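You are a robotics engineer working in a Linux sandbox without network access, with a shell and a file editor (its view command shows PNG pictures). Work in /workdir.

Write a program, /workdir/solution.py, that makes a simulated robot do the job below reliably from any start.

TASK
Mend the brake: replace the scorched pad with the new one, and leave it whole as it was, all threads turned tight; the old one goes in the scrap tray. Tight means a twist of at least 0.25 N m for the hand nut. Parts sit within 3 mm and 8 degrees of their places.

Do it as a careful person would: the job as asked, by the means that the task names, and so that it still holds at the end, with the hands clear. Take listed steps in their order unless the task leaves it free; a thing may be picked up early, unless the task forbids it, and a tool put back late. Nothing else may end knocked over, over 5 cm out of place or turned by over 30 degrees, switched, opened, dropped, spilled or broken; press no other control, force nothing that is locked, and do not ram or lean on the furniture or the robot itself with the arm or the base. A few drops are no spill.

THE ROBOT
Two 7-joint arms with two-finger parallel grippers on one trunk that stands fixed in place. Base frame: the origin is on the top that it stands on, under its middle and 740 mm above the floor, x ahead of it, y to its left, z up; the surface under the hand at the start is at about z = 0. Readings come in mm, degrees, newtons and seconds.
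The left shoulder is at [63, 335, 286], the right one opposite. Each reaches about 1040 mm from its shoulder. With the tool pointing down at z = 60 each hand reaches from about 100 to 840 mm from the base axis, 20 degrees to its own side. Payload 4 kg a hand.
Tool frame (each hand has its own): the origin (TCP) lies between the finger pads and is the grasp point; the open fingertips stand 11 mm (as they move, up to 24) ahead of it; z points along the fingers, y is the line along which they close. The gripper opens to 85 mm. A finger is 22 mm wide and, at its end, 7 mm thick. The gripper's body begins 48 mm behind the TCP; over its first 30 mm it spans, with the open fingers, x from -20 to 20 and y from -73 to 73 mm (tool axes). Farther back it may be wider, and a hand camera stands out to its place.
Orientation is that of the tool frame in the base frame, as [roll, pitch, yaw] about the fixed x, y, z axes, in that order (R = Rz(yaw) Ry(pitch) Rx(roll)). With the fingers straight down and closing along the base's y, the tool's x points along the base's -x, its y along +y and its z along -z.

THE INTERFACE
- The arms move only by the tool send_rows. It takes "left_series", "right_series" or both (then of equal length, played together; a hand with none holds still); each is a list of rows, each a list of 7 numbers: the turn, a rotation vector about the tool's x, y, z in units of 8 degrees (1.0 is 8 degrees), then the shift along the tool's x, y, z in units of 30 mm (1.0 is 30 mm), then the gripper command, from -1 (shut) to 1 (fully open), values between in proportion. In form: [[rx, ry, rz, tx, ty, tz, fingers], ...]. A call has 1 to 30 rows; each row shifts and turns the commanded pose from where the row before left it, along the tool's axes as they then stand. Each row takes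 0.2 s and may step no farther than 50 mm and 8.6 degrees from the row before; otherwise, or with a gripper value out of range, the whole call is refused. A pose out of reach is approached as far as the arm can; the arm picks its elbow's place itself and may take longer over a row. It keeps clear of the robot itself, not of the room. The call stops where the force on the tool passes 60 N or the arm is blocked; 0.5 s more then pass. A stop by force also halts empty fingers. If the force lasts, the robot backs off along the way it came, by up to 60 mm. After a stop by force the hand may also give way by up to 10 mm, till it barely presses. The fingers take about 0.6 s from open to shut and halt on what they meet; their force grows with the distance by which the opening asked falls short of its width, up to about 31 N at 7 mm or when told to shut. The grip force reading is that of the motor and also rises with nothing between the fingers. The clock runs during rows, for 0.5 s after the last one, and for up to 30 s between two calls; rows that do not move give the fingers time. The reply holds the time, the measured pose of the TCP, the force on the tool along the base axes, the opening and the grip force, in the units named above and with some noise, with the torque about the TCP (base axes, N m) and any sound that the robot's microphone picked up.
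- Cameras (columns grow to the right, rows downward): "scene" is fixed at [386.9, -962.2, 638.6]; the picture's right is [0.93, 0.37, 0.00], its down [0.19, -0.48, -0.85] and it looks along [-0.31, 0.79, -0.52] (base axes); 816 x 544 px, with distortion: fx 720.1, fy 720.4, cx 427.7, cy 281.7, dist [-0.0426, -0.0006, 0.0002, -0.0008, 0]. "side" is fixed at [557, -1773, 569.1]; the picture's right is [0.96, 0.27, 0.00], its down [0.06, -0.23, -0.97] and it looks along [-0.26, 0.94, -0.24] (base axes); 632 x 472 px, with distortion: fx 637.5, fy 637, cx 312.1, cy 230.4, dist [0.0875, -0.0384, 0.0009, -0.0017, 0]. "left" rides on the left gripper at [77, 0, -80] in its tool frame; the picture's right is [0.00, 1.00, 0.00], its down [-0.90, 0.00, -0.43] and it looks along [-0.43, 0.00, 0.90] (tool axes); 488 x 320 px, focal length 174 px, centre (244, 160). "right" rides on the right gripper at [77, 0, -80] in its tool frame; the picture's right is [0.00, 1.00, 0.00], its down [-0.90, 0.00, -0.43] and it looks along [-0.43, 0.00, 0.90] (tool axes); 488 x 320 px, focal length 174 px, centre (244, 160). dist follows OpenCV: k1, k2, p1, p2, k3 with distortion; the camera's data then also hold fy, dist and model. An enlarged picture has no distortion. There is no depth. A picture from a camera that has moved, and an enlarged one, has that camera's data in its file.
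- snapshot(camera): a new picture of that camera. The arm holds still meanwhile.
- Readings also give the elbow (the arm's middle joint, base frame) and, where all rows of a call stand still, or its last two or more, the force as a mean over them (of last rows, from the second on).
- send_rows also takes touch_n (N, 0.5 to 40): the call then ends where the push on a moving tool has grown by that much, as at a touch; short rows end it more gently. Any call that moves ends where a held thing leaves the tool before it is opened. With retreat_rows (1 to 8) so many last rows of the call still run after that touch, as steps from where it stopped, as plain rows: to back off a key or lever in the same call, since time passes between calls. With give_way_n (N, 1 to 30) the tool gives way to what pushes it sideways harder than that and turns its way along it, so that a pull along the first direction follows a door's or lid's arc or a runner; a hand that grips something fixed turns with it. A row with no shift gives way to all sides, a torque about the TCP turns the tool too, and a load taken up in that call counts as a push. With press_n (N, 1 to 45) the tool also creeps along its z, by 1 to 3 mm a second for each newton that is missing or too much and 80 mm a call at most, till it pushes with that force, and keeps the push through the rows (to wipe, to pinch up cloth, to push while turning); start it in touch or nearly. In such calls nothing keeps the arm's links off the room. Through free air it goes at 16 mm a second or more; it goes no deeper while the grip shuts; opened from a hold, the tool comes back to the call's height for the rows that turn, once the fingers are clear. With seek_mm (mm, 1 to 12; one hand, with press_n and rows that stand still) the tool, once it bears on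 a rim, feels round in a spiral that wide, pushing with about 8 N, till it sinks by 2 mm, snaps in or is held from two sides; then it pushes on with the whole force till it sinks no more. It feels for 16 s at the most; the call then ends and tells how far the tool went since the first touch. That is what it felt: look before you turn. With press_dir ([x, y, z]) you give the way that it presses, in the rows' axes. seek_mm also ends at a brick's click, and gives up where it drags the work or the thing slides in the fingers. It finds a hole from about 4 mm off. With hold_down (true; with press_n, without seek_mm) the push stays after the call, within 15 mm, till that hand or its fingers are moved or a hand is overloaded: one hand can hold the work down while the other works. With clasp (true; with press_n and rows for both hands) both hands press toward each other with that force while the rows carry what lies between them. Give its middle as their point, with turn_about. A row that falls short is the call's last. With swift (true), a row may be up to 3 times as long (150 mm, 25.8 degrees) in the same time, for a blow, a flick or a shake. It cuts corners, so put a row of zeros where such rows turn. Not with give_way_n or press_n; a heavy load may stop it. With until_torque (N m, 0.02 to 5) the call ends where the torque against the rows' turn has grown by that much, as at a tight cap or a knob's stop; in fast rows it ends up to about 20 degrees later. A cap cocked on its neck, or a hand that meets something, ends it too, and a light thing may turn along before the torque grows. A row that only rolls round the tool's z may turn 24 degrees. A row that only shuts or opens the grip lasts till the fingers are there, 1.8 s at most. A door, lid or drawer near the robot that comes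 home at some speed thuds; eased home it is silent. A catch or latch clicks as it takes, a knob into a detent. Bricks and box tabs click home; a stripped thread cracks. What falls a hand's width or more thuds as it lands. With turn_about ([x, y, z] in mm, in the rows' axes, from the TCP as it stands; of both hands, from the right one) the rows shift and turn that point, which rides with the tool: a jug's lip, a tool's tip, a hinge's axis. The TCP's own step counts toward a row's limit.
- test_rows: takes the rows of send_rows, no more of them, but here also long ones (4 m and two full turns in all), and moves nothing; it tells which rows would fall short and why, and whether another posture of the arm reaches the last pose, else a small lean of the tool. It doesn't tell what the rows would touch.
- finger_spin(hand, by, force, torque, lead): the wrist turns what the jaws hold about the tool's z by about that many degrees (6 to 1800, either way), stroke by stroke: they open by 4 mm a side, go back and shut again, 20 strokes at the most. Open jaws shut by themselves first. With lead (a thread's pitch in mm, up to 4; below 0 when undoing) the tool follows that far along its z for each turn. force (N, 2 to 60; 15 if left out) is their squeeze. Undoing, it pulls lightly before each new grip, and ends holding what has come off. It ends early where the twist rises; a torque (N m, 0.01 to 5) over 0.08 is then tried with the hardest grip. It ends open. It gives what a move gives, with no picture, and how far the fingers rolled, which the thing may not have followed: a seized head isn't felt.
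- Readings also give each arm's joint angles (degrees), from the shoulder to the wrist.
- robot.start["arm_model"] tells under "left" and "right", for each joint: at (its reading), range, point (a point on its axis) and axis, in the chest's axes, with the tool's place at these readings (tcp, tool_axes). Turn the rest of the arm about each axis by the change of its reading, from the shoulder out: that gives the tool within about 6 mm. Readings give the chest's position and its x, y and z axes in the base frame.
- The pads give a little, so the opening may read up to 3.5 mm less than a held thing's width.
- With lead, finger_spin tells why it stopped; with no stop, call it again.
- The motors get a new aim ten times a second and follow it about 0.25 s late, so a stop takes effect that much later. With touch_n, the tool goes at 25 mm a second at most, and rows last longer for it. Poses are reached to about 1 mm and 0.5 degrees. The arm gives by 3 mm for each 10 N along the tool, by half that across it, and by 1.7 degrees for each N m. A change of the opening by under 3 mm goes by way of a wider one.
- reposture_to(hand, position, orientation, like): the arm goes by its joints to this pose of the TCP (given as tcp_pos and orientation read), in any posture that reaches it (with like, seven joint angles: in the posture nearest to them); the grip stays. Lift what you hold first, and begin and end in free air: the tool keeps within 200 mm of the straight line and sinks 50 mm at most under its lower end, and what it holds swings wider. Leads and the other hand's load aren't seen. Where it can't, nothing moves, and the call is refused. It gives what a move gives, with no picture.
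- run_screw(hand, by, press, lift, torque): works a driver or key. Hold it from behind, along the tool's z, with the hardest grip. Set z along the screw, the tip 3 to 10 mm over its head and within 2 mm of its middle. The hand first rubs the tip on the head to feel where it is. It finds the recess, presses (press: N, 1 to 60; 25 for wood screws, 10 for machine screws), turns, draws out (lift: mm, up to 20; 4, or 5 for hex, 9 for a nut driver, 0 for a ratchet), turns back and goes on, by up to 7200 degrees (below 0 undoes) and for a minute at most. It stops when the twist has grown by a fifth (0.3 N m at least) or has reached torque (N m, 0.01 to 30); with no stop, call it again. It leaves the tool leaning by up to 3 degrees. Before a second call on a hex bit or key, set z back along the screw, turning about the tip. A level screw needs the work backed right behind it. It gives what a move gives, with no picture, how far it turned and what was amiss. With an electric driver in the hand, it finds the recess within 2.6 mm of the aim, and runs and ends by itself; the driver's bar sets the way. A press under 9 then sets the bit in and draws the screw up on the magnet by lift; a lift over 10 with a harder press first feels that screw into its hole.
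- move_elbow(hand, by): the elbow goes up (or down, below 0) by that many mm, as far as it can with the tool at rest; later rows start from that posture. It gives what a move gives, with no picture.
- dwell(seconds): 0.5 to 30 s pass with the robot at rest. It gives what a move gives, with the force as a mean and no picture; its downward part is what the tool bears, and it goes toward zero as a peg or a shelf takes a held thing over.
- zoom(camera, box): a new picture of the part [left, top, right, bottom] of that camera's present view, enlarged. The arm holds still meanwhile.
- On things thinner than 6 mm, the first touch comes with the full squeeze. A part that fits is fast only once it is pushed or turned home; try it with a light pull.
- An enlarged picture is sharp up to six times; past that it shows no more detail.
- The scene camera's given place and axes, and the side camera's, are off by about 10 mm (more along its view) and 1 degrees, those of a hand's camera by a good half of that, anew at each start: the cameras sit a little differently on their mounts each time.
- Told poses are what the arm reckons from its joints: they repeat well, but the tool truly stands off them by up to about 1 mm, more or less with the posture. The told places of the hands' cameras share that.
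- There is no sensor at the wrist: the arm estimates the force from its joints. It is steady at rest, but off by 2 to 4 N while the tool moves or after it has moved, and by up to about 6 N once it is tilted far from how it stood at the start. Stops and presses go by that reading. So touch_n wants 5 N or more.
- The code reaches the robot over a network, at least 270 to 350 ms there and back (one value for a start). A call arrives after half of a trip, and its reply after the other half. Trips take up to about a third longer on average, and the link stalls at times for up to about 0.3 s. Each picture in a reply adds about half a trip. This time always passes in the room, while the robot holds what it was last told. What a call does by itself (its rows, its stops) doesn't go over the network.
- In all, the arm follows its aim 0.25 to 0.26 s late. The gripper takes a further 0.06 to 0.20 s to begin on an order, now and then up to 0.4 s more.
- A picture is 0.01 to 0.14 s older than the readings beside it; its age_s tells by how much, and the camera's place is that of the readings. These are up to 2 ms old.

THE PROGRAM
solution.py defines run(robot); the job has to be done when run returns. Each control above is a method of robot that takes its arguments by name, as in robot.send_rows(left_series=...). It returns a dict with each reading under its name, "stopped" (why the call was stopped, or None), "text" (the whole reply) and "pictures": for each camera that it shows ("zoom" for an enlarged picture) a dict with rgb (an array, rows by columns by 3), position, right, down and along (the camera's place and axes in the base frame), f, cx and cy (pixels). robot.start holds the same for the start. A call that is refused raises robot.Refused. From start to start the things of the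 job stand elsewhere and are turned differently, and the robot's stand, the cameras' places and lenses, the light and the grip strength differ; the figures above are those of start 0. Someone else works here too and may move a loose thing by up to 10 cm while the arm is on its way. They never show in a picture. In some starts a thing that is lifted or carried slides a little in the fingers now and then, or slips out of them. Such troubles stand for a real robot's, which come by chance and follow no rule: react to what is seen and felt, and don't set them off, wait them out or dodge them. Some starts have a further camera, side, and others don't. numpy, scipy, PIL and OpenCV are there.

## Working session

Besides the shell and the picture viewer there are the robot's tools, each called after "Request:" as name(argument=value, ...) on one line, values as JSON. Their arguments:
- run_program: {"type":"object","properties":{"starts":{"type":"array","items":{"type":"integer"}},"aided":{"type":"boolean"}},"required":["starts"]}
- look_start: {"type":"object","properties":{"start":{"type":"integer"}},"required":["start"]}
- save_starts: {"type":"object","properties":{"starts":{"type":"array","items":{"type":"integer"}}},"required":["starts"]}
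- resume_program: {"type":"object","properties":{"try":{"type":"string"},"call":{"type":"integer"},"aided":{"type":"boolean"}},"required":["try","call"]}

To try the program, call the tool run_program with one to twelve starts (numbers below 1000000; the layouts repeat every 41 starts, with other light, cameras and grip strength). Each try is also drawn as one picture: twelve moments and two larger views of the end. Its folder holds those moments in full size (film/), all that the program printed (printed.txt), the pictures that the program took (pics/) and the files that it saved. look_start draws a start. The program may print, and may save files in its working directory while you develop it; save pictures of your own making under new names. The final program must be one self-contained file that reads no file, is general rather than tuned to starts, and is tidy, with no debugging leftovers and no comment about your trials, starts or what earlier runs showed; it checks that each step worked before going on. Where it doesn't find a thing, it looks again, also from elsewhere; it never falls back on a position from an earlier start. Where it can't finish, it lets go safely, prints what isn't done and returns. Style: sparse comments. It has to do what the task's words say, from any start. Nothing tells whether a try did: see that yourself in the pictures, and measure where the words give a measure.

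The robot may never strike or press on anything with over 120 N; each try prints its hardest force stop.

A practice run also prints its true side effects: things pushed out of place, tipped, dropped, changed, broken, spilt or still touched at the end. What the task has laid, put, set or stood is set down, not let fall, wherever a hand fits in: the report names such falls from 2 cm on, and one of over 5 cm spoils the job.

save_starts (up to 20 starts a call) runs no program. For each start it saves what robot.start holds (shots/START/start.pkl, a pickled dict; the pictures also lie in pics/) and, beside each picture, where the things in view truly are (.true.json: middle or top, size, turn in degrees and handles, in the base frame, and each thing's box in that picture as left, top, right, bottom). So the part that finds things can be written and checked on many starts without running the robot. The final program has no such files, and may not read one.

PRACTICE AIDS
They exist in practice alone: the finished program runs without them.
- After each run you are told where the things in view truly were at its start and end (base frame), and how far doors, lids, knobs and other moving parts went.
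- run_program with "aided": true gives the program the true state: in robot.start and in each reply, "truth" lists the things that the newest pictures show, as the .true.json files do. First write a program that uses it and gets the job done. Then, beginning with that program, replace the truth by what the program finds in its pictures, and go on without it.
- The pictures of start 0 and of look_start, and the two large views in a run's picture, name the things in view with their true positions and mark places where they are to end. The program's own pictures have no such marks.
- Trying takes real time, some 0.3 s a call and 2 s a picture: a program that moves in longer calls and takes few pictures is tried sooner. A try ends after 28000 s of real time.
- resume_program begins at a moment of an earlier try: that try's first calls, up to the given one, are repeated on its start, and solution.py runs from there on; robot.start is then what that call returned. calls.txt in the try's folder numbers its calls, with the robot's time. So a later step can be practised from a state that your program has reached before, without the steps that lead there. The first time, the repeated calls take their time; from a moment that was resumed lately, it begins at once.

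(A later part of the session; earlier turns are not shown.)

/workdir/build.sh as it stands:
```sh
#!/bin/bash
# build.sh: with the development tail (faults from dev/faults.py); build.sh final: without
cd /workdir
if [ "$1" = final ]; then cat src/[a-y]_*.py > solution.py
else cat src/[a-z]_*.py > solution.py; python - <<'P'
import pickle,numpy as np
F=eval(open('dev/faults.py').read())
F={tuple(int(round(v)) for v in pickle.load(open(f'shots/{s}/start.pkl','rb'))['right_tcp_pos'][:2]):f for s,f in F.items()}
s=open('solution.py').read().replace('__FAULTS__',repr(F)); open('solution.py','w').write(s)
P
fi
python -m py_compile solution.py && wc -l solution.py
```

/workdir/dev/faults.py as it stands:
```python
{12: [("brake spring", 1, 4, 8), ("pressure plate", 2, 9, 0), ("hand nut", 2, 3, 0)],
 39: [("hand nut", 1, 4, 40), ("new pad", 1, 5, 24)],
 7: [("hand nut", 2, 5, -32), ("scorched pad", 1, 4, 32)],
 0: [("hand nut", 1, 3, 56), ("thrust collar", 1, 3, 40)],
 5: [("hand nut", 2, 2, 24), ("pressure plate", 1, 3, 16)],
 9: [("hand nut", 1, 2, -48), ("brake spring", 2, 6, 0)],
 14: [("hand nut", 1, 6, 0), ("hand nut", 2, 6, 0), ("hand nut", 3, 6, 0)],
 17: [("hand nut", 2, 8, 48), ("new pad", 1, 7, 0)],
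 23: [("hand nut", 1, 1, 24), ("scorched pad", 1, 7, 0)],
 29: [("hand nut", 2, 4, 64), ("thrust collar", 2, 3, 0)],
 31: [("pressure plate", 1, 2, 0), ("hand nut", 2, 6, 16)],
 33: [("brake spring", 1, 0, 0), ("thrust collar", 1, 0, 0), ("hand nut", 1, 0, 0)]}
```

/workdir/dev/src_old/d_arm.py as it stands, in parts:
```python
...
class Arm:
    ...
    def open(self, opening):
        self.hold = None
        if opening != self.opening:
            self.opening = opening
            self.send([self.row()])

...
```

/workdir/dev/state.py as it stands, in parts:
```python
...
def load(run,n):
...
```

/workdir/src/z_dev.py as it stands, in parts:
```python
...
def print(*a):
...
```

```bash
cd /workdir && cp dev/faults.py dev/faults_c.py && echo '{}' > dev/faults.py && ./build.sh final && awk 'length>120' solution.py | wc -l && grep -n "truth\|open(\|pickle\|__FAULTS__" solution.py; cp solution.py dev/final_v1.py; cat src/z_dev.py | head -120
```

```text
1979 solution.py
0


# ======== development only
import traceback as _tb, pickle as _pickle, time as _time
np.set_printoptions(precision=1, suppress=True, linewidth=220)
_S = {"clock": 0, "n": 0, "truth": {}, "job": None, "met": [], "rec": [], "faults": []}
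_FAULTS = __FAULTS__


def _fmt(a):
    if isinstance(a, Lie):
        return "%s tilt %.0f/%.0f" % (a.middle, a.tilt, a.towards)
    return "%.2f" % a if isinstance(a, (float, np.floating)) else a.name if isinstance(a, Part) else str(a)


def note(*a):
    _print("[%d %.0f]" % (_S["n"], _S["clock"]), *map(_fmt, a), file=_log, flush=True)


_print, _log = print, open("log.txt", "w")


def print(*a):
    note("PRINT", *a)
    _print("[%d]" % _S["n"], *[str(x)[-300:] for x in a])
    j = _S["job"]
    if j:
        names = lambda d: {p.name: (vars(v) if isinstance(v, Lie) else v) for p, v in d.items()}
        room = dict(vars(j.room), parts=names(j.room.parts), lost=names(j.room.lost), kept_free=[(p and p.name, s, r) for p, s, r in j.room.kept_free])
        _pickle.dump(dict(room=room, readings={k: v for k, v in j.arm.readings.items() if k != "pictures"}, main=j.main.name, arm=j.arm.name, grasps=names(j.seat_grasps),
                          arms=[(a.opening, a.hold and dict(vars(a.hold), part=a.hold.part.name)) for a in j.arms]), open("state_%d.pkl" % _S["n"], "wb"))
    e = __import__("sys").exc_info()[1]
    if e is not None and not isinstance(e, Trouble):
        note("TRACE", _tb.format_exc())


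def _true(part):
    t = _S["truth"].get(part.name)
    return t and (t["centre"], t["tilt"], t["yaw"])


def _wrap(owner, name, after=None, before=None):
    f = owner[name] if isinstance(owner, dict) else getattr(owner, name)

    def g(*a, **k):
        if before:
            before(*a, **k)
        r = f(*a, **k)
        if after:
            after(r, *a, **k)
        return r
    if isinstance(owner, dict):
        owner[name] = g
    else:
        setattr(owner, name, g)


def _mets():
    m, _S["met"] = _S["met"], []
    return "met " + " ".join("%.2f" % v for v in m[:8])


def _keep(kind, views, part, arg, r):
    _S["rec"].append(dict(kind=kind, n=_S["n"], part=part.name, truth=_S["truth"].get(part.name), arg=arg, got=r and vars(r),
                          views=[dict(n=v._n, eye=v.eye, axes=v.axes, grey=v.grey, free=np.packbits(v.free > 0)) for v in views]))


_G = globals()
_wrap(View, "__init__", lambda r, v, p: setattr(v, "_n", p.get("_n", 0)))
_wrap(_G, "fit", lambda r, *a: _S["met"].append(r[2]) if len(a) > 5 and len(a[5]) > 3 else None)
_wrap(_G, "evidence", lambda r, *a: _S["met"].extend(r))
_wrap(_G, "measure_shifted", lambda r, v, p, lie, half, *a: (note("shifted", p, lie.middle, half, "->", r, _mets(), "true", _true(p)),
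                                                         _keep("shifted", [v], p, (vars(lie), half), r)), lambda *a: _mets())
_wrap(_G, "measure_tumbled", lambda r, v, p, m: (note("tumbled", p, len(m), "->", len(r), *r[:2], _mets(), "true", _true(p)),
                                                 _keep("tumbled", v, p, m.astype(np.float16), r and r[0])), lambda *a: _mets())
_wrap(_G, "align", lambda r, *a: note("align", *r))
_wrap(_G, "vote", lambda r, v, *a, **k: note("vote", len(v), [p[:2] for p in r]))
_wrap(HandCamera, "calibrate", lambda r, c, *a: note("mount", c.eye - HAND_CAMERA, _mets()), lambda *a: _mets())
_wrap(Lookout, "place_brake", lambda r, j, *a: note("room", j.room.brake, "leaflet", j.room.leaflet, "reach", j.room.reach))
_wrap(Lookout, "centre_on_nut", lambda r, j: note("centred", j.room.brake, j.main.camera.eye - HAND_CAMERA, _true(NUT)))
_wrap(Job, "achieve", None, lambda j, s, *a: note("STEP", s.__name__, *a))
_wrap(Job, "__init__", lambda r, j, robot: _S.update(job=j))
_wrap(Arm, "feel_down", lambda r, a, h, *f, **k: note("felt", h, r, a.hold and a.hold.part, a.hold and a.held_middle()))
_wrap(Arm, "take_hold", lambda r, a, p, lie: (note("HOLD", a.name, p, a.hold.offset, a.hold.lean, a.width), _S.update(holds=_S.get("holds", []) + [p.name], rows=0)))
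_wrap(Arm, "swung_out", lambda r, a, p: r and note("   SWUNG", len(r), "of", len(p), r[0]))
_wrap(Arm, "lose_hold", None, lambda a: note("DROP", a.hold.part, a.held_middle()))


def _elbow(r, h):
    j = _S["job"]
    if not j or j.room.brake is None:
        return ""
    a = [a for a in j.arms if a.name == h][0]
    e = np.array(r[h + "_elbow"])
    w = np.array(r[h + "_tcp_pos"]) - WRIST * Rotation.from_euler("xyz", r[h + "_orientation"], degrees=True).as_matrix()[:, 2]
    pts = np.vstack([np.linspace(a.shoulder, e, 10)[3:], np.linspace(e, w, 8)])
    gap = to_leaflet(pts, j.room.leaflet).min() - 48, j.room.before_wall(e) - 48, to_mast(pts).min() - 48
    return "EL %.0f %.0f %.0f" % gap if min(gap) < 60 else ""


class _Spy:
    def __init__(self, robot):
        self._r, self.start, self.Refused = robot, robot.start, robot.Refused
        key = tuple(np.round(robot.start["right_tcp_pos"][:2]).astype(int))
        _S["faults"] = [list(f) for k, fs in _FAULTS.items() if norm(np.subtract(k, key)) < 2.5 for f in fs]

    def _fault(self, kw):
        """(part, n-th hold, rows into the carry, lean): opens the fingers for a moment."""
        job = _S["job"]
        hold = job and job.arm.hold
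        if not hold or len(kw) > 1:
            return kw
        (side, rows), = kw.items()
        for f in _S["faults"]:
            if f[0] == hold.part.name and _S["holds"].count(f[0]) == f[1] and _S["rows"] + len(rows) > f[2]:
                _S["faults"].remove(f)
                k = max(f[2] - _S["rows"], 0)
                note("INJECT", f)
                tip = [[0, np.sign(f[3]), 0, 0, 0, 0, -1]] * int(abs(f[3]) / 8)
                back = [[0, -np.sign(f[3]), 0, 0, 0, 0, -1]] * len(tip)
```

Request:
run_program(starts=[300,301,302,303,304,305,306,307,308,309,310,311])

```text
start 300: the program ran to its end; ended at 585 s after 251 calls; force stops 0; side effects: none; picture: runs/037_start300/film.png
truly, at the start (base frame, mm): new pad middle [256.0, -526.0, 10.0], turned 86.0 degrees; pad middle [243.0, -314.0, 32.0], turned -45.0 degrees; pad middle [255.0, -272.0, 32.0], turned -45.0 degrees; pressure plate middle [212.0, -283.0, 52.0], turned -45.0 degrees; brake spring middle [212.0, -283.0, 73.0], turned -45.0 degrees; thrust collar middle [212.0, -283.0, 88.0], turned -45.0 degrees; hand nut middle [212.0, -283.0, 102.0], turned -45.0 degrees; scorched pad middle [201.0, -325.0, 32.0], turned -45.0 degrees; scrap tray top [467.0, -453.0, 4.0], turned -45.0 degrees; leaflet middle [389.0, -47.0, 133.0], turned -44.0 degrees; scrap tray middle [467.0, -453.0, 15.0], turned -45.0 degrees
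truly, at the end (base frame, mm): new pad middle [200.0, -326.0, 32.0], turned -91.0 degrees; pad middle [243.0, -314.0, 32.0], turned -45.0 degrees; pad middle [255.0, -272.0, 32.0], turned -45.0 degrees; pressure plate middle [212.0, -283.0, 52.0], turned 58.0 degrees; brake spring middle [212.0, -284.0, 73.0], turned -48.0 degrees; thrust collar middle [212.0, -283.0, 88.0], turned -48.0 degrees; hand nut middle [212.0, -283.0, 102.0], turned 5.0 degrees; scorched pad middle [463.0, -454.0, 14.0], turned -4.0 degrees; scrap tray top [467.0, -453.0, 4.0], turned -45.0 degrees; leaflet middle [389.0, -47.0, 133.0], turned -44.0 degrees; scrap tray middle [467.0, -453.0, 15.0], turned -45.0 degrees
The brake is mended.

start 301: the program ran to its end; ended at 717 s after 303 calls; force stops 0; side effects: none; picture: runs/037_start301/film.png
truly, at the start (base frame, mm): new pad middle [392.0, -369.0, 10.0], turned -156.0 degrees; pad middle [243.0, -314.0, 32.0], turned -45.0 degrees; pad middle [255.0, -272.0, 32.0], turned -45.0 degrees; pad middle [170.0, -294.0, 32.0], turned -45.0 degrees; pressure plate middle [212.0, -283.0, 52.0], turned -45.0 degrees; brake spring middle [212.0, -283.0, 73.0], turned -45.0 degrees; thrust collar middle [212.0, -283.0, 88.0], turned -45.0 degrees; hand nut middle [212.0, -283.0, 102.0], turned -45.0 degrees; scorched pad middle [201.0, -325.0, 32.0], turned -45.0 degrees; scrap tray top [225.0, -487.0, 4.0], turned -32.0 degrees; leaflet middle [435.0, -176.0, 133.0], turned -42.0 degrees; scrap tray middle [225.0, -487.0, 15.0], turned -32.0 degrees
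truly, at the end (base frame, mm): new pad middle [200.0, -326.0, 32.0], turned 160.0 degrees; pad middle [243.0, -314.0, 32.0], turned -45.0 degrees; pad middle [255.0, -272.0, 32.0], turned -45.0 degrees; pad middle [170.0, -294.0, 32.0], turned -45.0 degrees; pressure plate middle [212.0, -283.0, 52.0], turned 73.0 degrees; brake spring middle [212.0, -284.0, 73.0], turned -45.0 degrees; thrust collar middle [212.0, -283.0, 88.0], turned -30.0 degrees; hand nut middle [212.0, -283.0, 102.0], turned 11.0 degrees; scorched pad middle [220.0, -482.0, 14.0], turned -49.0 degrees; scrap tray top [225.0, -487.0, 4.0], turned -32.0 degrees; scrap tray middle [225.0, -487.0, 15.0], turned -32.0 degrees; leaflet middle [435.0, -176.0, 133.0], turned -42.0 degrees
Setback: the pressure plate slipped out of the fingers.
Setback: the fingers did not get hold of the pressure plate.
The brake is mended.

start 302: the program ran to its end; ended at 600 s after 257 calls; force stops 0; side effects: none; picture: runs/037_start302/film.png
truly, at the start (base frame, mm): new pad middle [275.0, -437.0, 10.0], turned -116.0 degrees; pad middle [172.0, -243.0, 32.0], turned -45.0 degrees; pressure plate middle [141.0, -212.0, 52.0], turned -45.0 degrees; brake spring middle [141.0, -212.0, 73.0], turned -45.0 degrees; thrust collar middle [141.0, -212.0, 88.0], turned -45.0 degrees; hand nut middle [141.0, -212.0, 102.0], turned -45.0 degrees; scorched pad middle [130.0, -255.0, 32.0], turned -45.0 degrees; scrap tray top [396.0, -382.0, 4.0], turned -45.0 degrees; scrap tray middle [396.0, -382.0, 15.0], turned -45.0 degrees; leaflet middle [294.0, 62.0, 133.0], turned -43.0 degrees
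truly, at the end (base frame, mm): new pad middle [130.0, -255.0, 32.0], turned 15.0 degrees; pad middle [172.0, -243.0, 32.0], turned -45.0 degrees; pressure plate middle [141.0, -212.0, 52.0], turned -60.0 degrees; brake spring middle [142.0, -212.0, 73.0], turned -44.0 degrees; thrust collar middle [141.0, -212.0, 88.0], turned -31.0 degrees; hand nut middle [141.0, -212.0, 102.0], turned -5.0 degrees; scorched pad middle [381.0, -376.0, 14.0], turned -26.0 degrees; scrap tray top [396.0, -382.0, 4.0], turned -45.0 degrees; scrap tray middle [396.0, -382.0, 15.0], turned -45.0 degrees; leaflet middle [294.0, 62.0, 133.0], turned -43.0 degrees
The brake is mended.

start 303: the program ran to its end; ended at 576 s after 239 calls; force stops 0; side effects: none; picture: runs/037_start303/film.png
truly, at the start (base frame, mm): new pad middle [118.0, 23.0, 10.0], turned 167.0 degrees; pad middle [150.0, 106.0, 32.0], turned -90.0 degrees; pad middle [188.0, 128.0, 32.0], turned -90.0 degrees; pressure plate middle [150.0, 150.0, 52.0], turned -90.0 degrees; brake spring middle [150.0, 150.0, 73.0], turned -90.0 degrees; thrust collar middle [150.0, 150.0, 88.0], turned -90.0 degrees; hand nut middle [150.0, 150.0, 102.0], turned -90.0 degrees; scorched pad middle [112.0, 128.0, 32.0], turned -90.0 degrees; scrap tray top [210.0, -150.0, 4.0], turned -90.0 degrees; leaflet middle [499.0, 121.0, 133.0], turned -98.0 degrees; scrap tray middle [210.0, -150.0, 15.0], turned -90.0 degrees
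truly, at the end (base frame, mm): new pad middle [112.0, 128.0, 32.0], turned 160.0 degrees; pad middle [150.0, 106.0, 32.0], turned -86.0 degrees; pad middle [188.0, 128.0, 32.0], turned -90.0 degrees; pressure plate middle [150.0, 150.0, 52.0], turned -30.0 degrees; brake spring middle [150.0, 150.0, 73.0], turned -92.0 degrees; thrust collar middle [150.0, 150.0, 88.0], turned -74.0 degrees; hand nut middle [150.0, 150.0, 102.0], turned -48.0 degrees; scorched pad middle [208.0, -150.0, 14.0], turned -124.0 degrees; scrap tray top [210.0, -150.0, 4.0], turned -90.0 degrees; scrap tray middle [210.0, -150.0, 15.0], turned -90.0 degrees; leaflet middle [499.0, 121.0, 133.0], turned -98.0 degrees
The brake is mended.

start 304: the program ran to its end; ended at 608 s after 258 calls; force stops 0; side effects: none; picture: runs/037_start304/film.png
truly, at the start (base frame, mm): new pad middle [234.0, -37.0, 10.0], turned 59.0 degrees; pad middle [62.0, -222.0, 32.0], turned 90.0 degrees; pad middle [100.0, -244.0, 32.0], turned 90.0 degrees; pad middle [138.0, -222.0, 32.0], turned 90.0 degrees; pressure plate middle [100.0, -200.0, 52.0], turned 90.0 degrees; brake spring middle [100.0, -200.0, 73.0], turned 90.0 degrees; thrust collar middle [100.0, -200.0, 88.0], turned 90.0 degrees; hand nut middle [100.0, -200.0, 102.0], turned 90.0 degrees; scorched pad middle [138.0, -178.0, 32.0], turned 90.0 degrees; scrap tray top [134.0, 35.0, 4.0], turned -103.0 degrees
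truly, at the end (base frame, mm): new pad middle [138.0, -178.0, 32.0], turned 84.0 degrees; pad middle [100.0, -156.0, 32.0], turned 90.0 degrees; pad middle [62.0, -222.0, 32.0], turned 90.0 degrees; pad middle [100.0, -244.0, 32.0], turned 90.0 degrees; pad middle [138.0, -222.0, 32.0], turned 90.0 degrees; pressure plate middle [100.0, -200.0, 52.0], turned 42.0 degrees; brake spring middle [100.0, -200.0, 73.0], turned 91.0 degrees; thrust collar middle [100.0, -200.0, 88.0], turned 87.0 degrees; hand nut middle [100.0, -200.0, 102.0], turned 93.0 degrees; scorched pad middle [128.0, 38.0, 14.0], turned 49.0 degrees; scrap tray top [134.0, 35.0, 4.0], turned -103.0 degrees; scrap tray middle [134.0, 35.0, 15.0], turned -103.0 degrees; leaflet middle [-139.0, -296.0, 133.0], turned 85.0 degrees
The brake is mended.

start 305: the program ran to its end; ended at 693 s after 294 calls; force stops 0; side effects: none; picture: runs/037_start305/film.png
truly, at the start (base frame, mm): new pad middle [229.0, -540.0, 10.0], turned -142.0 degrees; pad middle [243.0, -314.0, 32.0], turned -45.0 degrees; pad middle [255.0, -272.0, 32.0], turned -45.0 degrees; pressure plate middle [212.0, -283.0, 52.0], turned -45.0 degrees; brake spring middle [212.0, -283.0, 73.0], turned -45.0 degrees; thrust collar middle [212.0, -283.0, 88.0], turned -45.0 degrees; hand nut middle [212.0, -283.0, 102.0], turned -45.0 degrees; scorched pad middle [201.0, -325.0, 32.0], turned -45.0 degrees; scrap tray top [381.0, -381.0, 4.0], turned 155.0 degrees; leaflet middle [527.0, -160.0, 133.0], turned -36.0 degrees; scrap tray middle [381.0, -381.0, 15.0], turned 155.0 degrees
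truly, at the end (base frame, mm): new pad middle [200.0, -325.0, 32.0], turned 37.0 degrees; pad middle [243.0, -314.0, 32.0], turned -45.0 degrees; pad middle [255.0, -272.0, 32.0], turned -45.0 degrees; pressure plate middle [212.0, -283.0, 52.0], turned -33.0 degrees; brake spring middle [212.0, -282.0, 73.0], turned 80.0 degrees; thrust collar middle [212.0, -283.0, 88.0], turned -60.0 degrees; hand nut middle [212.0, -283.0, 102.0], turned 14.0 degrees; scorched pad middle [380.0, -381.0, 14.0], turned -30.0 degrees; scrap tray top [381.0, -381.0, 4.0], turned 155.0 degrees; scrap tray middle [381.0, -381.0, 15.0], turned 155.0 degrees; leaflet middle [527.0, -160.0, 133.0], turned -36.0 degrees
Setback: the brake spring slipped out of the fingers.
Setback: the new pad slipped out of the fingers.
The brake is mended.

start 306: the program ran to its end; ended at 543 s after 237 calls; force stops 0; side effects: none; picture: runs/037_start306/film.png
truly, at the start (base frame, mm): new pad middle [46.0, -190.0, 10.0], turned 178.0 degrees; pad middle [188.0, -28.0, 32.0], turned -90.0 degrees; pad middle [150.0, -6.0, 32.0], turned -90.0 degrees; pad middle [112.0, -28.0, 32.0], turned -90.0 degrees; pressure plate middle [150.0, -50.0, 52.0], turned -90.0 degrees; brake spring middle [150.0, -50.0, 73.0], turned -90.0 degrees; thrust collar middle [150.0, -50.0, 88.0], turned -90.0 degrees; hand nut middle [150.0, -50.0, 102.0], turned -90.0 degrees; scrap tray top [205.0, -235.0, 4.0], turned 10.0 degrees; leaflet middle [466.0, -34.0, 133.0], turned -100.0 degrees
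truly, at the end (base frame, mm): new pad middle [112.0, -72.0, 32.0], turned -156.0 degrees; pad middle [150.0, -94.0, 32.0], turned -90.0 degrees; pad middle [188.0, -28.0, 32.0], turned -90.0 degrees; pad middle [150.0, -6.0, 32.0], turned -90.0 degrees; pad middle [112.0, -27.0, 32.0], turned -91.0 degrees; pressure plate middle [150.0, -50.0, 52.0], turned -107.0 degrees; brake spring middle [151.0, -50.0, 73.0], turned -91.0 degrees; thrust collar middle [150.0, -50.0, 88.0], turned -90.0 degrees; hand nut middle [150.0, -50.0, 102.0], turned -41.0 degrees; scorched pad middle [205.0, -233.0, 14.0], turned -176.0 degrees; scrap tray top [205.0, -235.0, 4.0], turned 10.0 degrees; scrap tray middle [205.0, -235.0, 15.0], turned 10.0 degrees; leaflet middle [466.0, -34.0, 133.0], turned -100.0 degrees
The brake is mended.

start 307: the program ran to its end; ended at 843 s after 421 calls; force stops 0; side effects: fb nut on the floor; picture: runs/037_start307/film.png
truly, at the start (base frame, mm): new pad middle [173.0, -124.0, 10.0], turned -169.0 degrees; pad middle [50.0, -106.0, 32.0], turned 90.0 degrees; pad middle [12.0, -128.0, 32.0], turned 90.0 degrees; pad middle [88.0, -172.0, 32.0], turned 90.0 degrees; pressure plate middle [50.0, -150.0, 52.0], turned 90.0 degrees; brake spring middle [50.0, -150.0, 73.0], turned 90.0 degrees; thrust collar middle [50.0, -150.0, 88.0], turned 90.0 degrees; hand nut middle [50.0, -150.0, 102.0], turned 90.0 degrees; scorched pad middle [88.0, -128.0, 32.0], turned 90.0 degrees
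truly, at the end (base frame, mm): new pad middle [88.0, -128.0, 32.0], turned 114.0 degrees; pad middle [50.0, -106.0, 32.0], turned 90.0 degrees; pad middle [12.0, -128.0, 32.0], turned 90.0 degrees; pad middle [88.0, -172.0, 32.0], turned 90.0 degrees; pressure plate middle [50.0, -150.0, 53.0], turned 120.0 degrees; brake spring middle [50.0, -151.0, 73.0], turned 88.0 degrees; thrust collar middle [49.0, -150.0, 88.0], turned 146.0 degrees; scorched pad middle [159.0, 21.0, 14.0], turned 176.0 degrees; scrap tray top [156.0, 20.0, 4.0], turned -133.0 degrees; scrap tray middle [156.0, 20.0, 15.0], turned -133.0 degrees
Setback: the hand nut slipped out of the fingers.
Setback: the hand nut is not to be found.
Setback: the hand nut is not to be found.
Setback: the hand nut is not to be found.
Setback: the hand nut is not to be found.
Setback: the hand nut is not to be found.
Setback: the hand nut is not to be found.
Setback: the hand nut is not to be found.
Setback: the hand nut is not to be found.
Setback: the hand nut is not to be found.
Not done: screw the hand nut tight; check the scrap tray; move the hand clear

start 308: the program ran to its end; ended at 593 s after 235 calls; force stops 0; side effects: none; picture: runs/037_start308/film.png
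truly, at the start (base frame, mm): new pad middle [174.0, -279.0, 10.0], turned 152.0 degrees; pad middle [40.0, -110.0, 32.0], turned -45.0 degrees; pad middle [28.0, -153.0, 32.0], turned -45.0 degrees; pressure plate middle [71.0, -141.0, 52.0], turned -45.0 degrees; brake spring middle [71.0, -141.0, 73.0], turned -45.0 degrees; thrust collar middle [71.0, -141.0, 88.0], turned -45.0 degrees; hand nut middle [71.0, -141.0, 102.0], turned -45.0 degrees; scrap tray top [325.0, -311.0, 4.0], turned -45.0 degrees; leaflet middle [242.0, 40.0, 133.0], turned -44.0 degrees; scrap tray middle [325.0, -311.0, 15.0], turned -45.0 degrees
truly, at the end (base frame, mm): new pad middle [59.0, -184.0, 32.0], turned 133.0 degrees; pad middle [102.0, -173.0, 32.0], turned -45.0 degrees; pad middle [40.0, -110.0, 32.0], turned -45.0 degrees; pad middle [28.0, -153.0, 32.0], turned -45.0 degrees; pressure plate middle [71.0, -142.0, 52.0], turned 32.0 degrees; brake spring middle [70.0, -142.0, 73.0], turned -46.0 degrees; thrust collar middle [70.0, -142.0, 88.0], turned -46.0 degrees; hand nut middle [71.0, -141.0, 102.0], turned 4.0 degrees; scorched pad middle [328.0, -312.0, 14.0], turned -57.0 degrees; scrap tray top [325.0, -311.0, 4.0], turned -45.0 degrees; scrap tray middle [325.0, -311.0, 15.0], turned -45.0 degrees; leaflet middle [242.0, 40.0, 133.0], turned -44.0 degrees
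The brake is mended.

start 309: the program ran to its end; ended at 729 s after 332 calls; force stops 0; side effects: none; picture: runs/037_start309/film.png
truly, at the start (base frame, mm): new pad middle [247.0, -542.0, 10.0], turned -160.0 degrees; pad middle [243.0, -314.0, 32.0], turned -45.0 degrees; pad middle [255.0, -272.0, 32.0], turned -45.0 degrees; pad middle [170.0, -294.0, 32.0], turned -45.0 degrees; pressure plate middle [212.0, -283.0, 52.0], turned -45.0 degrees; brake spring middle [212.0, -283.0, 73.0], turned -45.0 degrees; thrust collar middle [212.0, -283.0, 88.0], turned -45.0 degrees; hand nut middle [212.0, -283.0, 102.0], turned -45.0 degrees; scorched pad middle [201.0, -325.0, 32.0], turned -45.0 degrees; scrap tray top [375.0, -381.0, 4.0], turned 8.0 degrees; leaflet middle [456.0, -79.0, 133.0], turned -60.0 degrees; scrap tray middle [375.0, -381.0, 15.0], turned 8.0 degrees
truly, at the end (base frame, mm): new pad middle [200.0, -326.0, 32.0], turned -148.0 degrees; pad middle [243.0, -314.0, 32.0], turned -45.0 degrees; pad middle [255.0, -272.0, 32.0], turned -45.0 degrees; pad middle [181.0, -251.0, 32.0], turned -45.0 degrees; pad middle [169.0, -295.0, 32.0], turned -45.0 degrees; pressure plate middle [212.0, -283.0, 52.0], turned 56.0 degrees; brake spring middle [212.0, -283.0, 73.0], turned 56.0 degrees; thrust collar middle [212.0, -283.0, 88.0], turned -27.0 degrees; hand nut middle [212.0, -283.0, 102.0], turned 1.0 degrees; scorched pad middle [371.0, -376.0, 14.0], turned -35.0 degrees; scrap tray top [375.0, -381.0, 4.0], turned 8.0 degrees; scrap tray middle [375.0, -381.0, 15.0], turned 8.0 degrees; leaflet middle [456.0, -79.0, 133.0], turned -60.0 degrees
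Setback: the new pad slipped out of the fingers.
Setback: the pressure plate is not where it should be.
Setback: the pressure plate is not to be found.
Setback: the brake spring slipped out of the fingers.
The brake is mended.

start 310: the program ran to its end; ended at 577 s after 250 calls; force stops 0; side effects: none; picture: runs/037_start310/film.png
truly, at the start (base frame, mm): new pad middle [291.0, -422.0, 10.0], turned 164.0 degrees; pad middle [243.0, -314.0, 32.0], turned -45.0 degrees; pad middle [170.0, -294.0, 32.0], turned -45.0 degrees; pressure plate middle [212.0, -283.0, 52.0], turned -45.0 degrees; brake spring middle [212.0, -283.0, 73.0], turned -45.0 degrees; thrust collar middle [212.0, -283.0, 88.0], turned -45.0 degrees; hand nut middle [212.0, -283.0, 102.0], turned -45.0 degrees; scorched pad middle [201.0, -325.0, 32.0], turned -45.0 degrees; scrap tray top [467.0, -453.0, 4.0], turned -45.0 degrees; leaflet middle [448.0, -113.0, 133.0], turned -52.0 degrees; scrap tray middle [467.0, -453.0, 15.0], turned -45.0 degrees
truly, at the end (base frame, mm): new pad middle [200.0, -326.0, 32.0], turned 137.0 degrees; pad middle [243.0, -314.0, 32.0], turned -45.0 degrees; pad middle [255.0, -271.0, 32.0], turned -45.0 degrees; pad middle [170.0, -294.0, 32.0], turned -45.0 degrees; pressure plate middle [212.0, -283.0, 52.0], turned 57.0 degrees; brake spring middle [212.0, -282.0, 73.0], turned -46.0 degrees; thrust collar middle [212.0, -283.0, 88.0], turned -46.0 degrees; hand nut middle [212.0, -283.0, 102.0], turned 4.0 degrees; scorched pad middle [466.0, -454.0, 14.0], turned 14.0 degrees; scrap tray top [467.0, -453.0, 4.0], turned -45.0 degrees; leaflet middle [448.0, -113.0, 133.0], turned -52.0 degrees; scrap tray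 middle [467.0, -453.0, 15.0], turned -45.0 degrees
The brake is mended.

start 311: the program ran to its end; ended at 616 s after 274 calls; force stops 0; side effects: none; picture: runs/037_start311/film.png
truly, at the start (base frame, mm): new pad middle [244.0, -306.0, 10.0], turned -99.0 degrees; pad middle [172.0, -243.0, 32.0], turned -45.0 degrees; pad middle [110.0, -181.0, 32.0], turned -45.0 degrees; pad middle [99.0, -224.0, 32.0], turned -45.0 degrees; pressure plate middle [141.0, -212.0, 52.0], turned -45.0 degrees; brake spring middle [141.0, -212.0, 73.0], turned -45.0 degrees; thrust collar middle [141.0, -212.0, 88.0], turned -45.0 degrees; hand nut middle [141.0, -212.0, 102.0], turned -45.0 degrees; scorched pad middle [130.0, -255.0, 32.0], turned -45.0 degrees; scrap tray top [240.0, -459.0, 4.0], turned 130.0 degrees; leaflet middle [388.0, -108.0, 133.0], turned -42.0 degrees; scrap tray middle [240.0, -459.0, 15.0], turned 130.0 degrees
truly, at the end (base frame, mm): new pad middle [130.0, -255.0, 32.0], turned -88.0 degrees; pad middle [172.0, -243.0, 32.0], turned -45.0 degrees; pad middle [110.0, -181.0, 32.0], turned -45.0 degrees; pad middle [99.0, -223.0, 32.0], turned -45.0 degrees; pressure plate middle [142.0, -212.0, 52.0], turned -75.0 degrees; brake spring middle [142.0, -213.0, 73.0], turned -60.0 degrees; thrust collar middle [142.0, -212.0, 88.0], turned -47.0 degrees; hand nut middle [141.0, -212.0, 102.0], turned -4.0 degrees; scorched pad middle [243.0, -457.0, 14.0], turned -41.0 degrees; scrap tray top [240.0, -459.0, 4.0], turned 130.0 degrees; scrap tray middle [240.0, -459.0, 15.0], turned 130.0 degrees; leaflet middle [388.0, -108.0, 133.0], turned -42.0 degrees
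Setback: the pressure plate is out of reach.
The brake is mended.
```

```bash
cd /workdir && ls runs/037_start307 runs/037_start307/film && grep -n "" runs/037_start307/calls.txt | sed -n 170,235p | cut -c1-260
```

```text
runs/037_start307:
calls.txt
film
film.png
pics
printed.txt
solution.py

runs/037_start307/film:
00_0s.png
01_33s.png
02_75s.png
03_123s.png
04_177s.png
05_250s.png
06_387s.png
07_508s.png
08_609s.png
09_688s.png
10_754s.png
11_843s.png
170:170 362.8 s send_rows
171:171 365.7 s send_rows
172:172 367.1 s send_rows
173:173 369.6 s send_rows
174:174 370.0 s test_rows
175:175 373.8 s send_rows
176:176 378.0 s send_rows
177:177 379.5 s send_rows
178:178 381.1 s send_rows
179:179 381.5 s zoom
180:180 383.2 s move_elbow
181:181 383.7 s test_rows
182:182 386.9 s send_rows
183:183 387.2 s zoom
184:184 388.6 s send_rows
185:185 391.4 s send_rows
186:186 393.3 s send_rows
187:187 395.7 s send_rows
188:188 396.1 s test_rows
189:189 401.7 s send_rows
190:190 405.0 s send_rows
191:191 406.2 s send_rows
192:192 407.6 s send_rows
193:193 408.0 s zoom
194:194 408.6 s test_rows
195:195 410.8 s send_rows
196:196 411.2 s zoom
197:197 412.4 s send_rows
198:198 415.3 s send_rows
199:199 417.3 s send_rows
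200:200 419.7 s send_rows
201:201 420.0 s test_rows
202:202 422.6 s send_rows
203:203 424.1 s send_rows
204:204 424.6 s test_rows
205:205 428.9 s send_rows
206:206 429.2 s snapshot
207:207 429.9 s test_rows
208:208 436.7 s send_rows
209:209 438.5 s send_rows
210:210 438.9 s zoom
211:211 439.4 s test_rows
212:212 445.4 s send_rows
213:213 445.8 s zoom
214:214 449.0 s test_rows
215:215 452.6 s send_rows
216:216 453.0 s zoom
217:217 455.7 s move_elbow
218:218 456.0 s test_rows
219:219 458.7 s send_rows
220:220 459.1 s zoom
221:221 463.6 s move_elbow
222:222 463.9 s test_rows
223:223 470.3 s send_rows
224:224 470.6 s zoom
225:225 471.5 s test_rows
226:226 477.8 s send_rows
227:227 478.1 s zoom
228:228 481.3 s snapshot
229:229 481.8 s snapshot
230:230 483.9 s move_elbow
231:231 484.9 s test_rows
232:232 489.1 s send_rows
233:233 489.5 s snapshot
234:234 490.4 s test_rows
235:235 493.5 s send_rows
```

View /workdir/runs/037_start307/film.png

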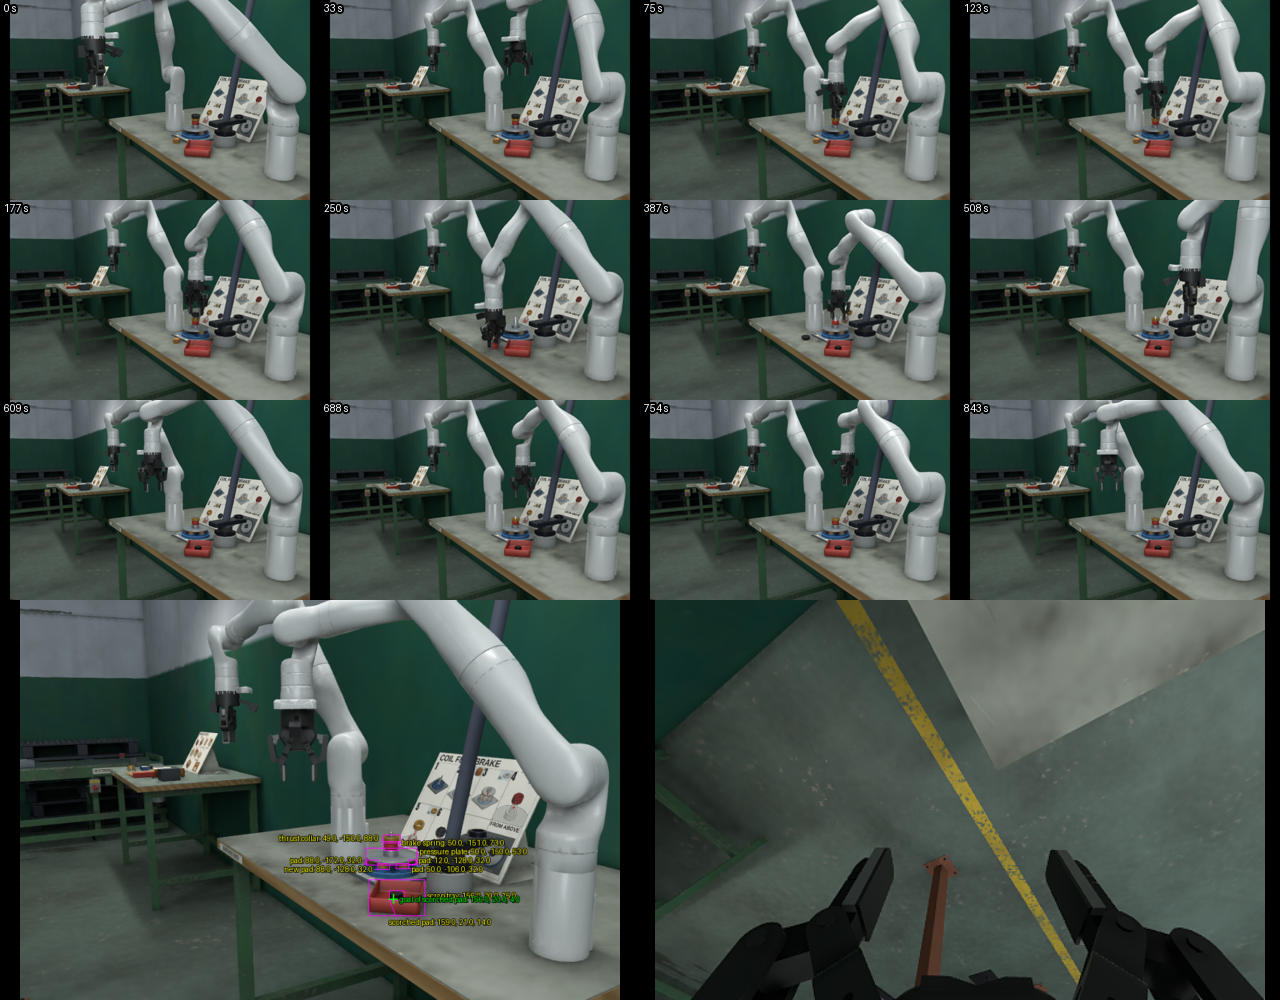

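```bash
cd /workdir && ls runs/037_start307/pics | sed -n 1,200p | tr '\n' ' ' | cut -c1-3000; cat mont.py; cat res.sh; sed -n 120,174p src/z_dev.py
```

```text
000_left.json 000_left.png 000_right.json 000_right.png 000_scene.json 000_scene.png 000_side.json 000_side.png 003_zoom.json 003_zoom.png 007_zoom.json 007_zoom.png 008_left.json 008_left.png 009_right.json 009_right.png 010_scene.json 010_scene.png 011_side.json 011_side.png 019_left.json 019_left.png 022_left.json 022_left.png 026_left.json 026_left.png 027_scene.json 027_scene.png 028_side.json 028_side.png 032_left.json 032_left.png 036_zoom.json 036_zoom.png 039_zoom.json 039_zoom.png 043_zoom.json 043_zoom.png 047_zoom.json 047_zoom.png 108_zoom.json 108_zoom.png 121_zoom.json 121_zoom.png 140_zoom.json 140_zoom.png 153_zoom.json 153_zoom.png 156_zoom.json 156_zoom.png 165_left.json 165_left.png 169_zoom.json 169_zoom.png 173_zoom.json 173_zoom.png 186_zoom.json 186_zoom.png 189_zoom.json 189_zoom.png 200_zoom.json 200_zoom.png 203_zoom.json 203_zoom.png 214_zoom.json 214_zoom.png 219_zoom.json 219_zoom.png 230_zoom.json 230_zoom.png 233_zoom.json 233_zoom.png 243_left.json 243_left.png 248_zoom.json 248_zoom.png 251_zoom.json 251_zoom.png 255_zoom.json 255_zoom.png 259_zoom.json 259_zoom.png 263_zoom.json 263_zoom.png 267_zoom.json 267_zoom.png 268_scene.json 268_scene.png 269_side.json 269_side.png 273_left.json 273_left.png 276_zoom.json 276_zoom.png 279_zoom.json 279_zoom.png 282_zoom.json 282_zoom.png 285_zoom.json 285_zoom.png 289_zoom.json 289_zoom.png 292_zoom.json 292_zoom.png 293_scene.json 293_scene.png 294_side.json 294_side.png 297_left.json 297_left.png 300_zoom.json 300_zoom.png 303_zoom.json 303_zoom.png 306_zoom.json 306_zoom.png 310_zoom.json 310_zoom.png 314_zoom.json 314_zoom.png 317_zoom.json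 317_zoom.png 318_scene.json 318_scene.png 319_side.json 319_side.png 322_left.json 322_left.png 325_zoom.json 325_zoom.png 328_zoom.json 328_zoom.png 331_zoom.json 331_zoom.png 334_zoom.json 334_zoom.png 338_zoom.json 338_zoom.png 341_zoom.json 341_zoom.png 342_scene.json 342_scene.png 343_side.json 343_side.png 346_left.json 346_left.png 349_zoom.json 349_zoom.png 352_zoom.json 352_zoom.png 355_zoom.json 355_zoom.png 359_zoom.json 359_zoom.png 363_zoom.json 363_zoom.png 366_zoom.json 366_zoom.png 367_scene.json 367_scene.png 368_side.json 368_side.png 372_left.json 372_left.png 375_zoom.json 375_zoom.png 378_zoom.json 378_zoom.png 382_zoom.json 382_zoom.png 385_zoom.json 385_zoom.png 389_zoom.json 389_zoom.png 392_zoom.json 392_zoom.png 393_scene.json 393_scene.png 394_side.json 394_side.png 398_left.json 398_left.png 401_zoom.json 401_zoom.png 404_zoom.json 404_zoom.png 408_zoom.json 408_zoom.png 411_zoom.json 411_zoom.png 415_zoom.json 415_zoom.png 418_zoom.json 418_zoom.png 419_scene.json 419_scene.png 420_side.json 420_side.png 423_left.json 423_left.png 
import pickle,numpy as np,cv2,sys
def mont(starts,cam,out,w=544,cols=3):
    ims=[]
    for s in starts:
        d=pickle.load(open(f'shots/{s}/start.pkl','rb'))
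        if cam not in d['pictures']: continue
        im=d['pictures'][cam]['rgb'][:,:,::-1].copy()
        im=cv2.resize(im,(w,w*2//3),interpolation=cv2.INTER_AREA)
        cv2.putText(im,str(s),(5,25),0,0.9,(0,255,255),2)
        ims.append(im)
    while len(ims)%cols: ims.append(ims[0]*0)
    cv2.imwrite(out,np.vstack([np.hstack(ims[i:i+cols]) for i in range(0,len(ims),cols)]))
mont([2,3,5,7,8,9,10,12,16,17,19,20],'scene','pics/m1.png')
mont([21,26,27,28,35,39,40,41,42,43,44,45],'scene','pics/m2.png')
#!/bin/bash
# res.sh run call first [last]
cd /workdir; cp dev/faults.py /tmp/faults_keep.py; echo "{}" > dev/faults.py; ./build.sh; cp /tmp/faults_keep.py dev/faults.py
cat dev/resume_tail.py >> solution.py
cat >> solution.py <<F


def run(robot):
    _go_on(_restore(robot, "$1", $2), "$3", ${4:-None})
F
                back = [[0, -np.sign(f[3]), 0, 0, 0, 0, -1]] * len(tip)
                loose = [[0, 0, 0, 0, 0, 0, (hold.part.width + 7) / 42.5 - 1]] + [[0] * 6 + [(hold.part.width + 7) / 42.5 - 1]] * 3
                for part in (rows[:k], tip, loose, [r[:6] + loose[0][6:] for r in back]):
                    if part:
                        self._r.send_rows(**{side: part})
                        _S["n"] += 1
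                return {side: [[0, 0, 0, 0, 0, 0, -1]]}
        _S["rows"] += len(rows)
        return kw

    def __getattr__(self, name):
        def call(**kw):
            if name == "send_rows":
                kw = self._fault(kw)
            before = _S["job"] and dict(_S["job"].arm.readings)
            aims = _S["job"] and {a.name: a.aim for a in _S["job"].arms}
            r = getattr(self._r, name)(**kw)
            if before and name in ("send_rows", "move_elbow"):
                h = kw.get("hand") or ("left" if "left_series" in kw else "right")
                _S.setdefault("moves", []).append(dict(n=_S["n"] + 1, name=name, hand=h, kw=kw, aim=aims[h], q0=before[h + "_joint angles"], q1=r[h + "_joint angles"],
                                                       e1=r[h + "_elbow"], p1=r[h + "_tcp_pos"], stopped=r["stopped"], short="out of reach" in r["text"], dt=r["clock"] - before["clock"]))
            _S["n"] += 1
            _S["clock"] = r.get("clock", _S["clock"])
            for p in r.get("pictures", {}).values():
                p["_n"] = _S["n"]
            for t in r.get("truth", []):
                if "centre" in t:
                    old = _S["truth"].get(t["name"])
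                    if old and t["name"] != "pad" and norm(np.subtract(old["centre"], t["centre"])) > 8 and max(old["foot_top_z"][0], t["foot_top_z"][0]) < 2:
                        note("MOVED", t["name"], old["centre"], t["centre"], "last seen", old["n"])
                    t["n"] = _S["n"]
                    _S["truth"][t["name"]] = t
            if name == "test_rows":
                if "fall short" in r["text"]:
                    note("   test:", r["text"][:170])
            elif name not in ("zoom", "snapshot"):
                h = kw.get("hand") or ("left" if "left_series" in kw else "right")
                extra = [l[:150] for l in r["text"].split("\n") if not l.startswith(("left_", "right_", "chest", "clock")) and "joints allow" not in l]
                opts = {k: v for k, v in kw.items() if not k.endswith("series") and k not in ("hand", "press_dir")}
                note("  ", name[:4], h[0], len(kw.get(h + "_series", [])), opts or "", r[h + "_tcp_pos"], np.array(r[h + "_orientation"]), "F", r[h + "_contact_force"],
                     "Tz", r[h + "_torque"][2], "w", r[h + "_gripper_width"], "q3", r[h + "_joint angles"][2], "q6", r[h + "_joint angles"][5], _elbow(r, h), extra or "")
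            return r
        return call


_run = run


def run(robot):
    try:
        _run(_Spy(robot))
    except Exception:
        print(_tb.format_exc())
    _pickle.dump(_S["rec"], open("rec.pkl", "wb"))
    _pickle.dump((robot.start["arm_model"], robot.start["chest position"], _S.get("moves")), open("moves.pkl", "wb"))
```

```bash
cd /workdir && python - <<'P'
import cv2,json,numpy as np
d='runs/037_start307/pics/'
ims=[]
for n in ['219_zoom','230_zoom','233_zoom','243_left','248_zoom','251_zoom']:
    j=json.load(open(d+n+'.json')); print(n,{k:j[k] for k in ('position','along') if k in j})
    im=cv2.imread(d+n+'.png'); im=cv2.resize(im,(488,360)); cv2.putText(im,n,(5,20),0,0.7,(0,255,255),2); ims.append(im)
cv2.imwrite('pics/t307.png',np.vstack([np.hstack(ims[:3]),np.hstack(ims[3:])]))
P
./build.sh
```

```text
219_zoom {'position': [-126.9, -318.6, 142.5], 'along': [0.371, 0.2154, -0.9033]}
230_zoom {'position': [104.0, -204.3, 224.5], 'along': [-0.3007, 0.3043, -0.9039]}
233_zoom {'position': [256.4, -228.9, 143.8], 'along': [-0.3749, 0.2153, -0.9017]}
243_left {'position': [87.8, 50.6, 380.5], 'along': [-0.4328, 0.0014, -0.9015]}
248_zoom {'position': [-63.7, 149.0, 270.4], 'along': [0.3721, -0.2141, -0.9032]}
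251_zoom {'position': [109.0, 152.4, 330.8], 'along': [-0.3729, 0.2116, -0.9035]}
2153 solution.py
```

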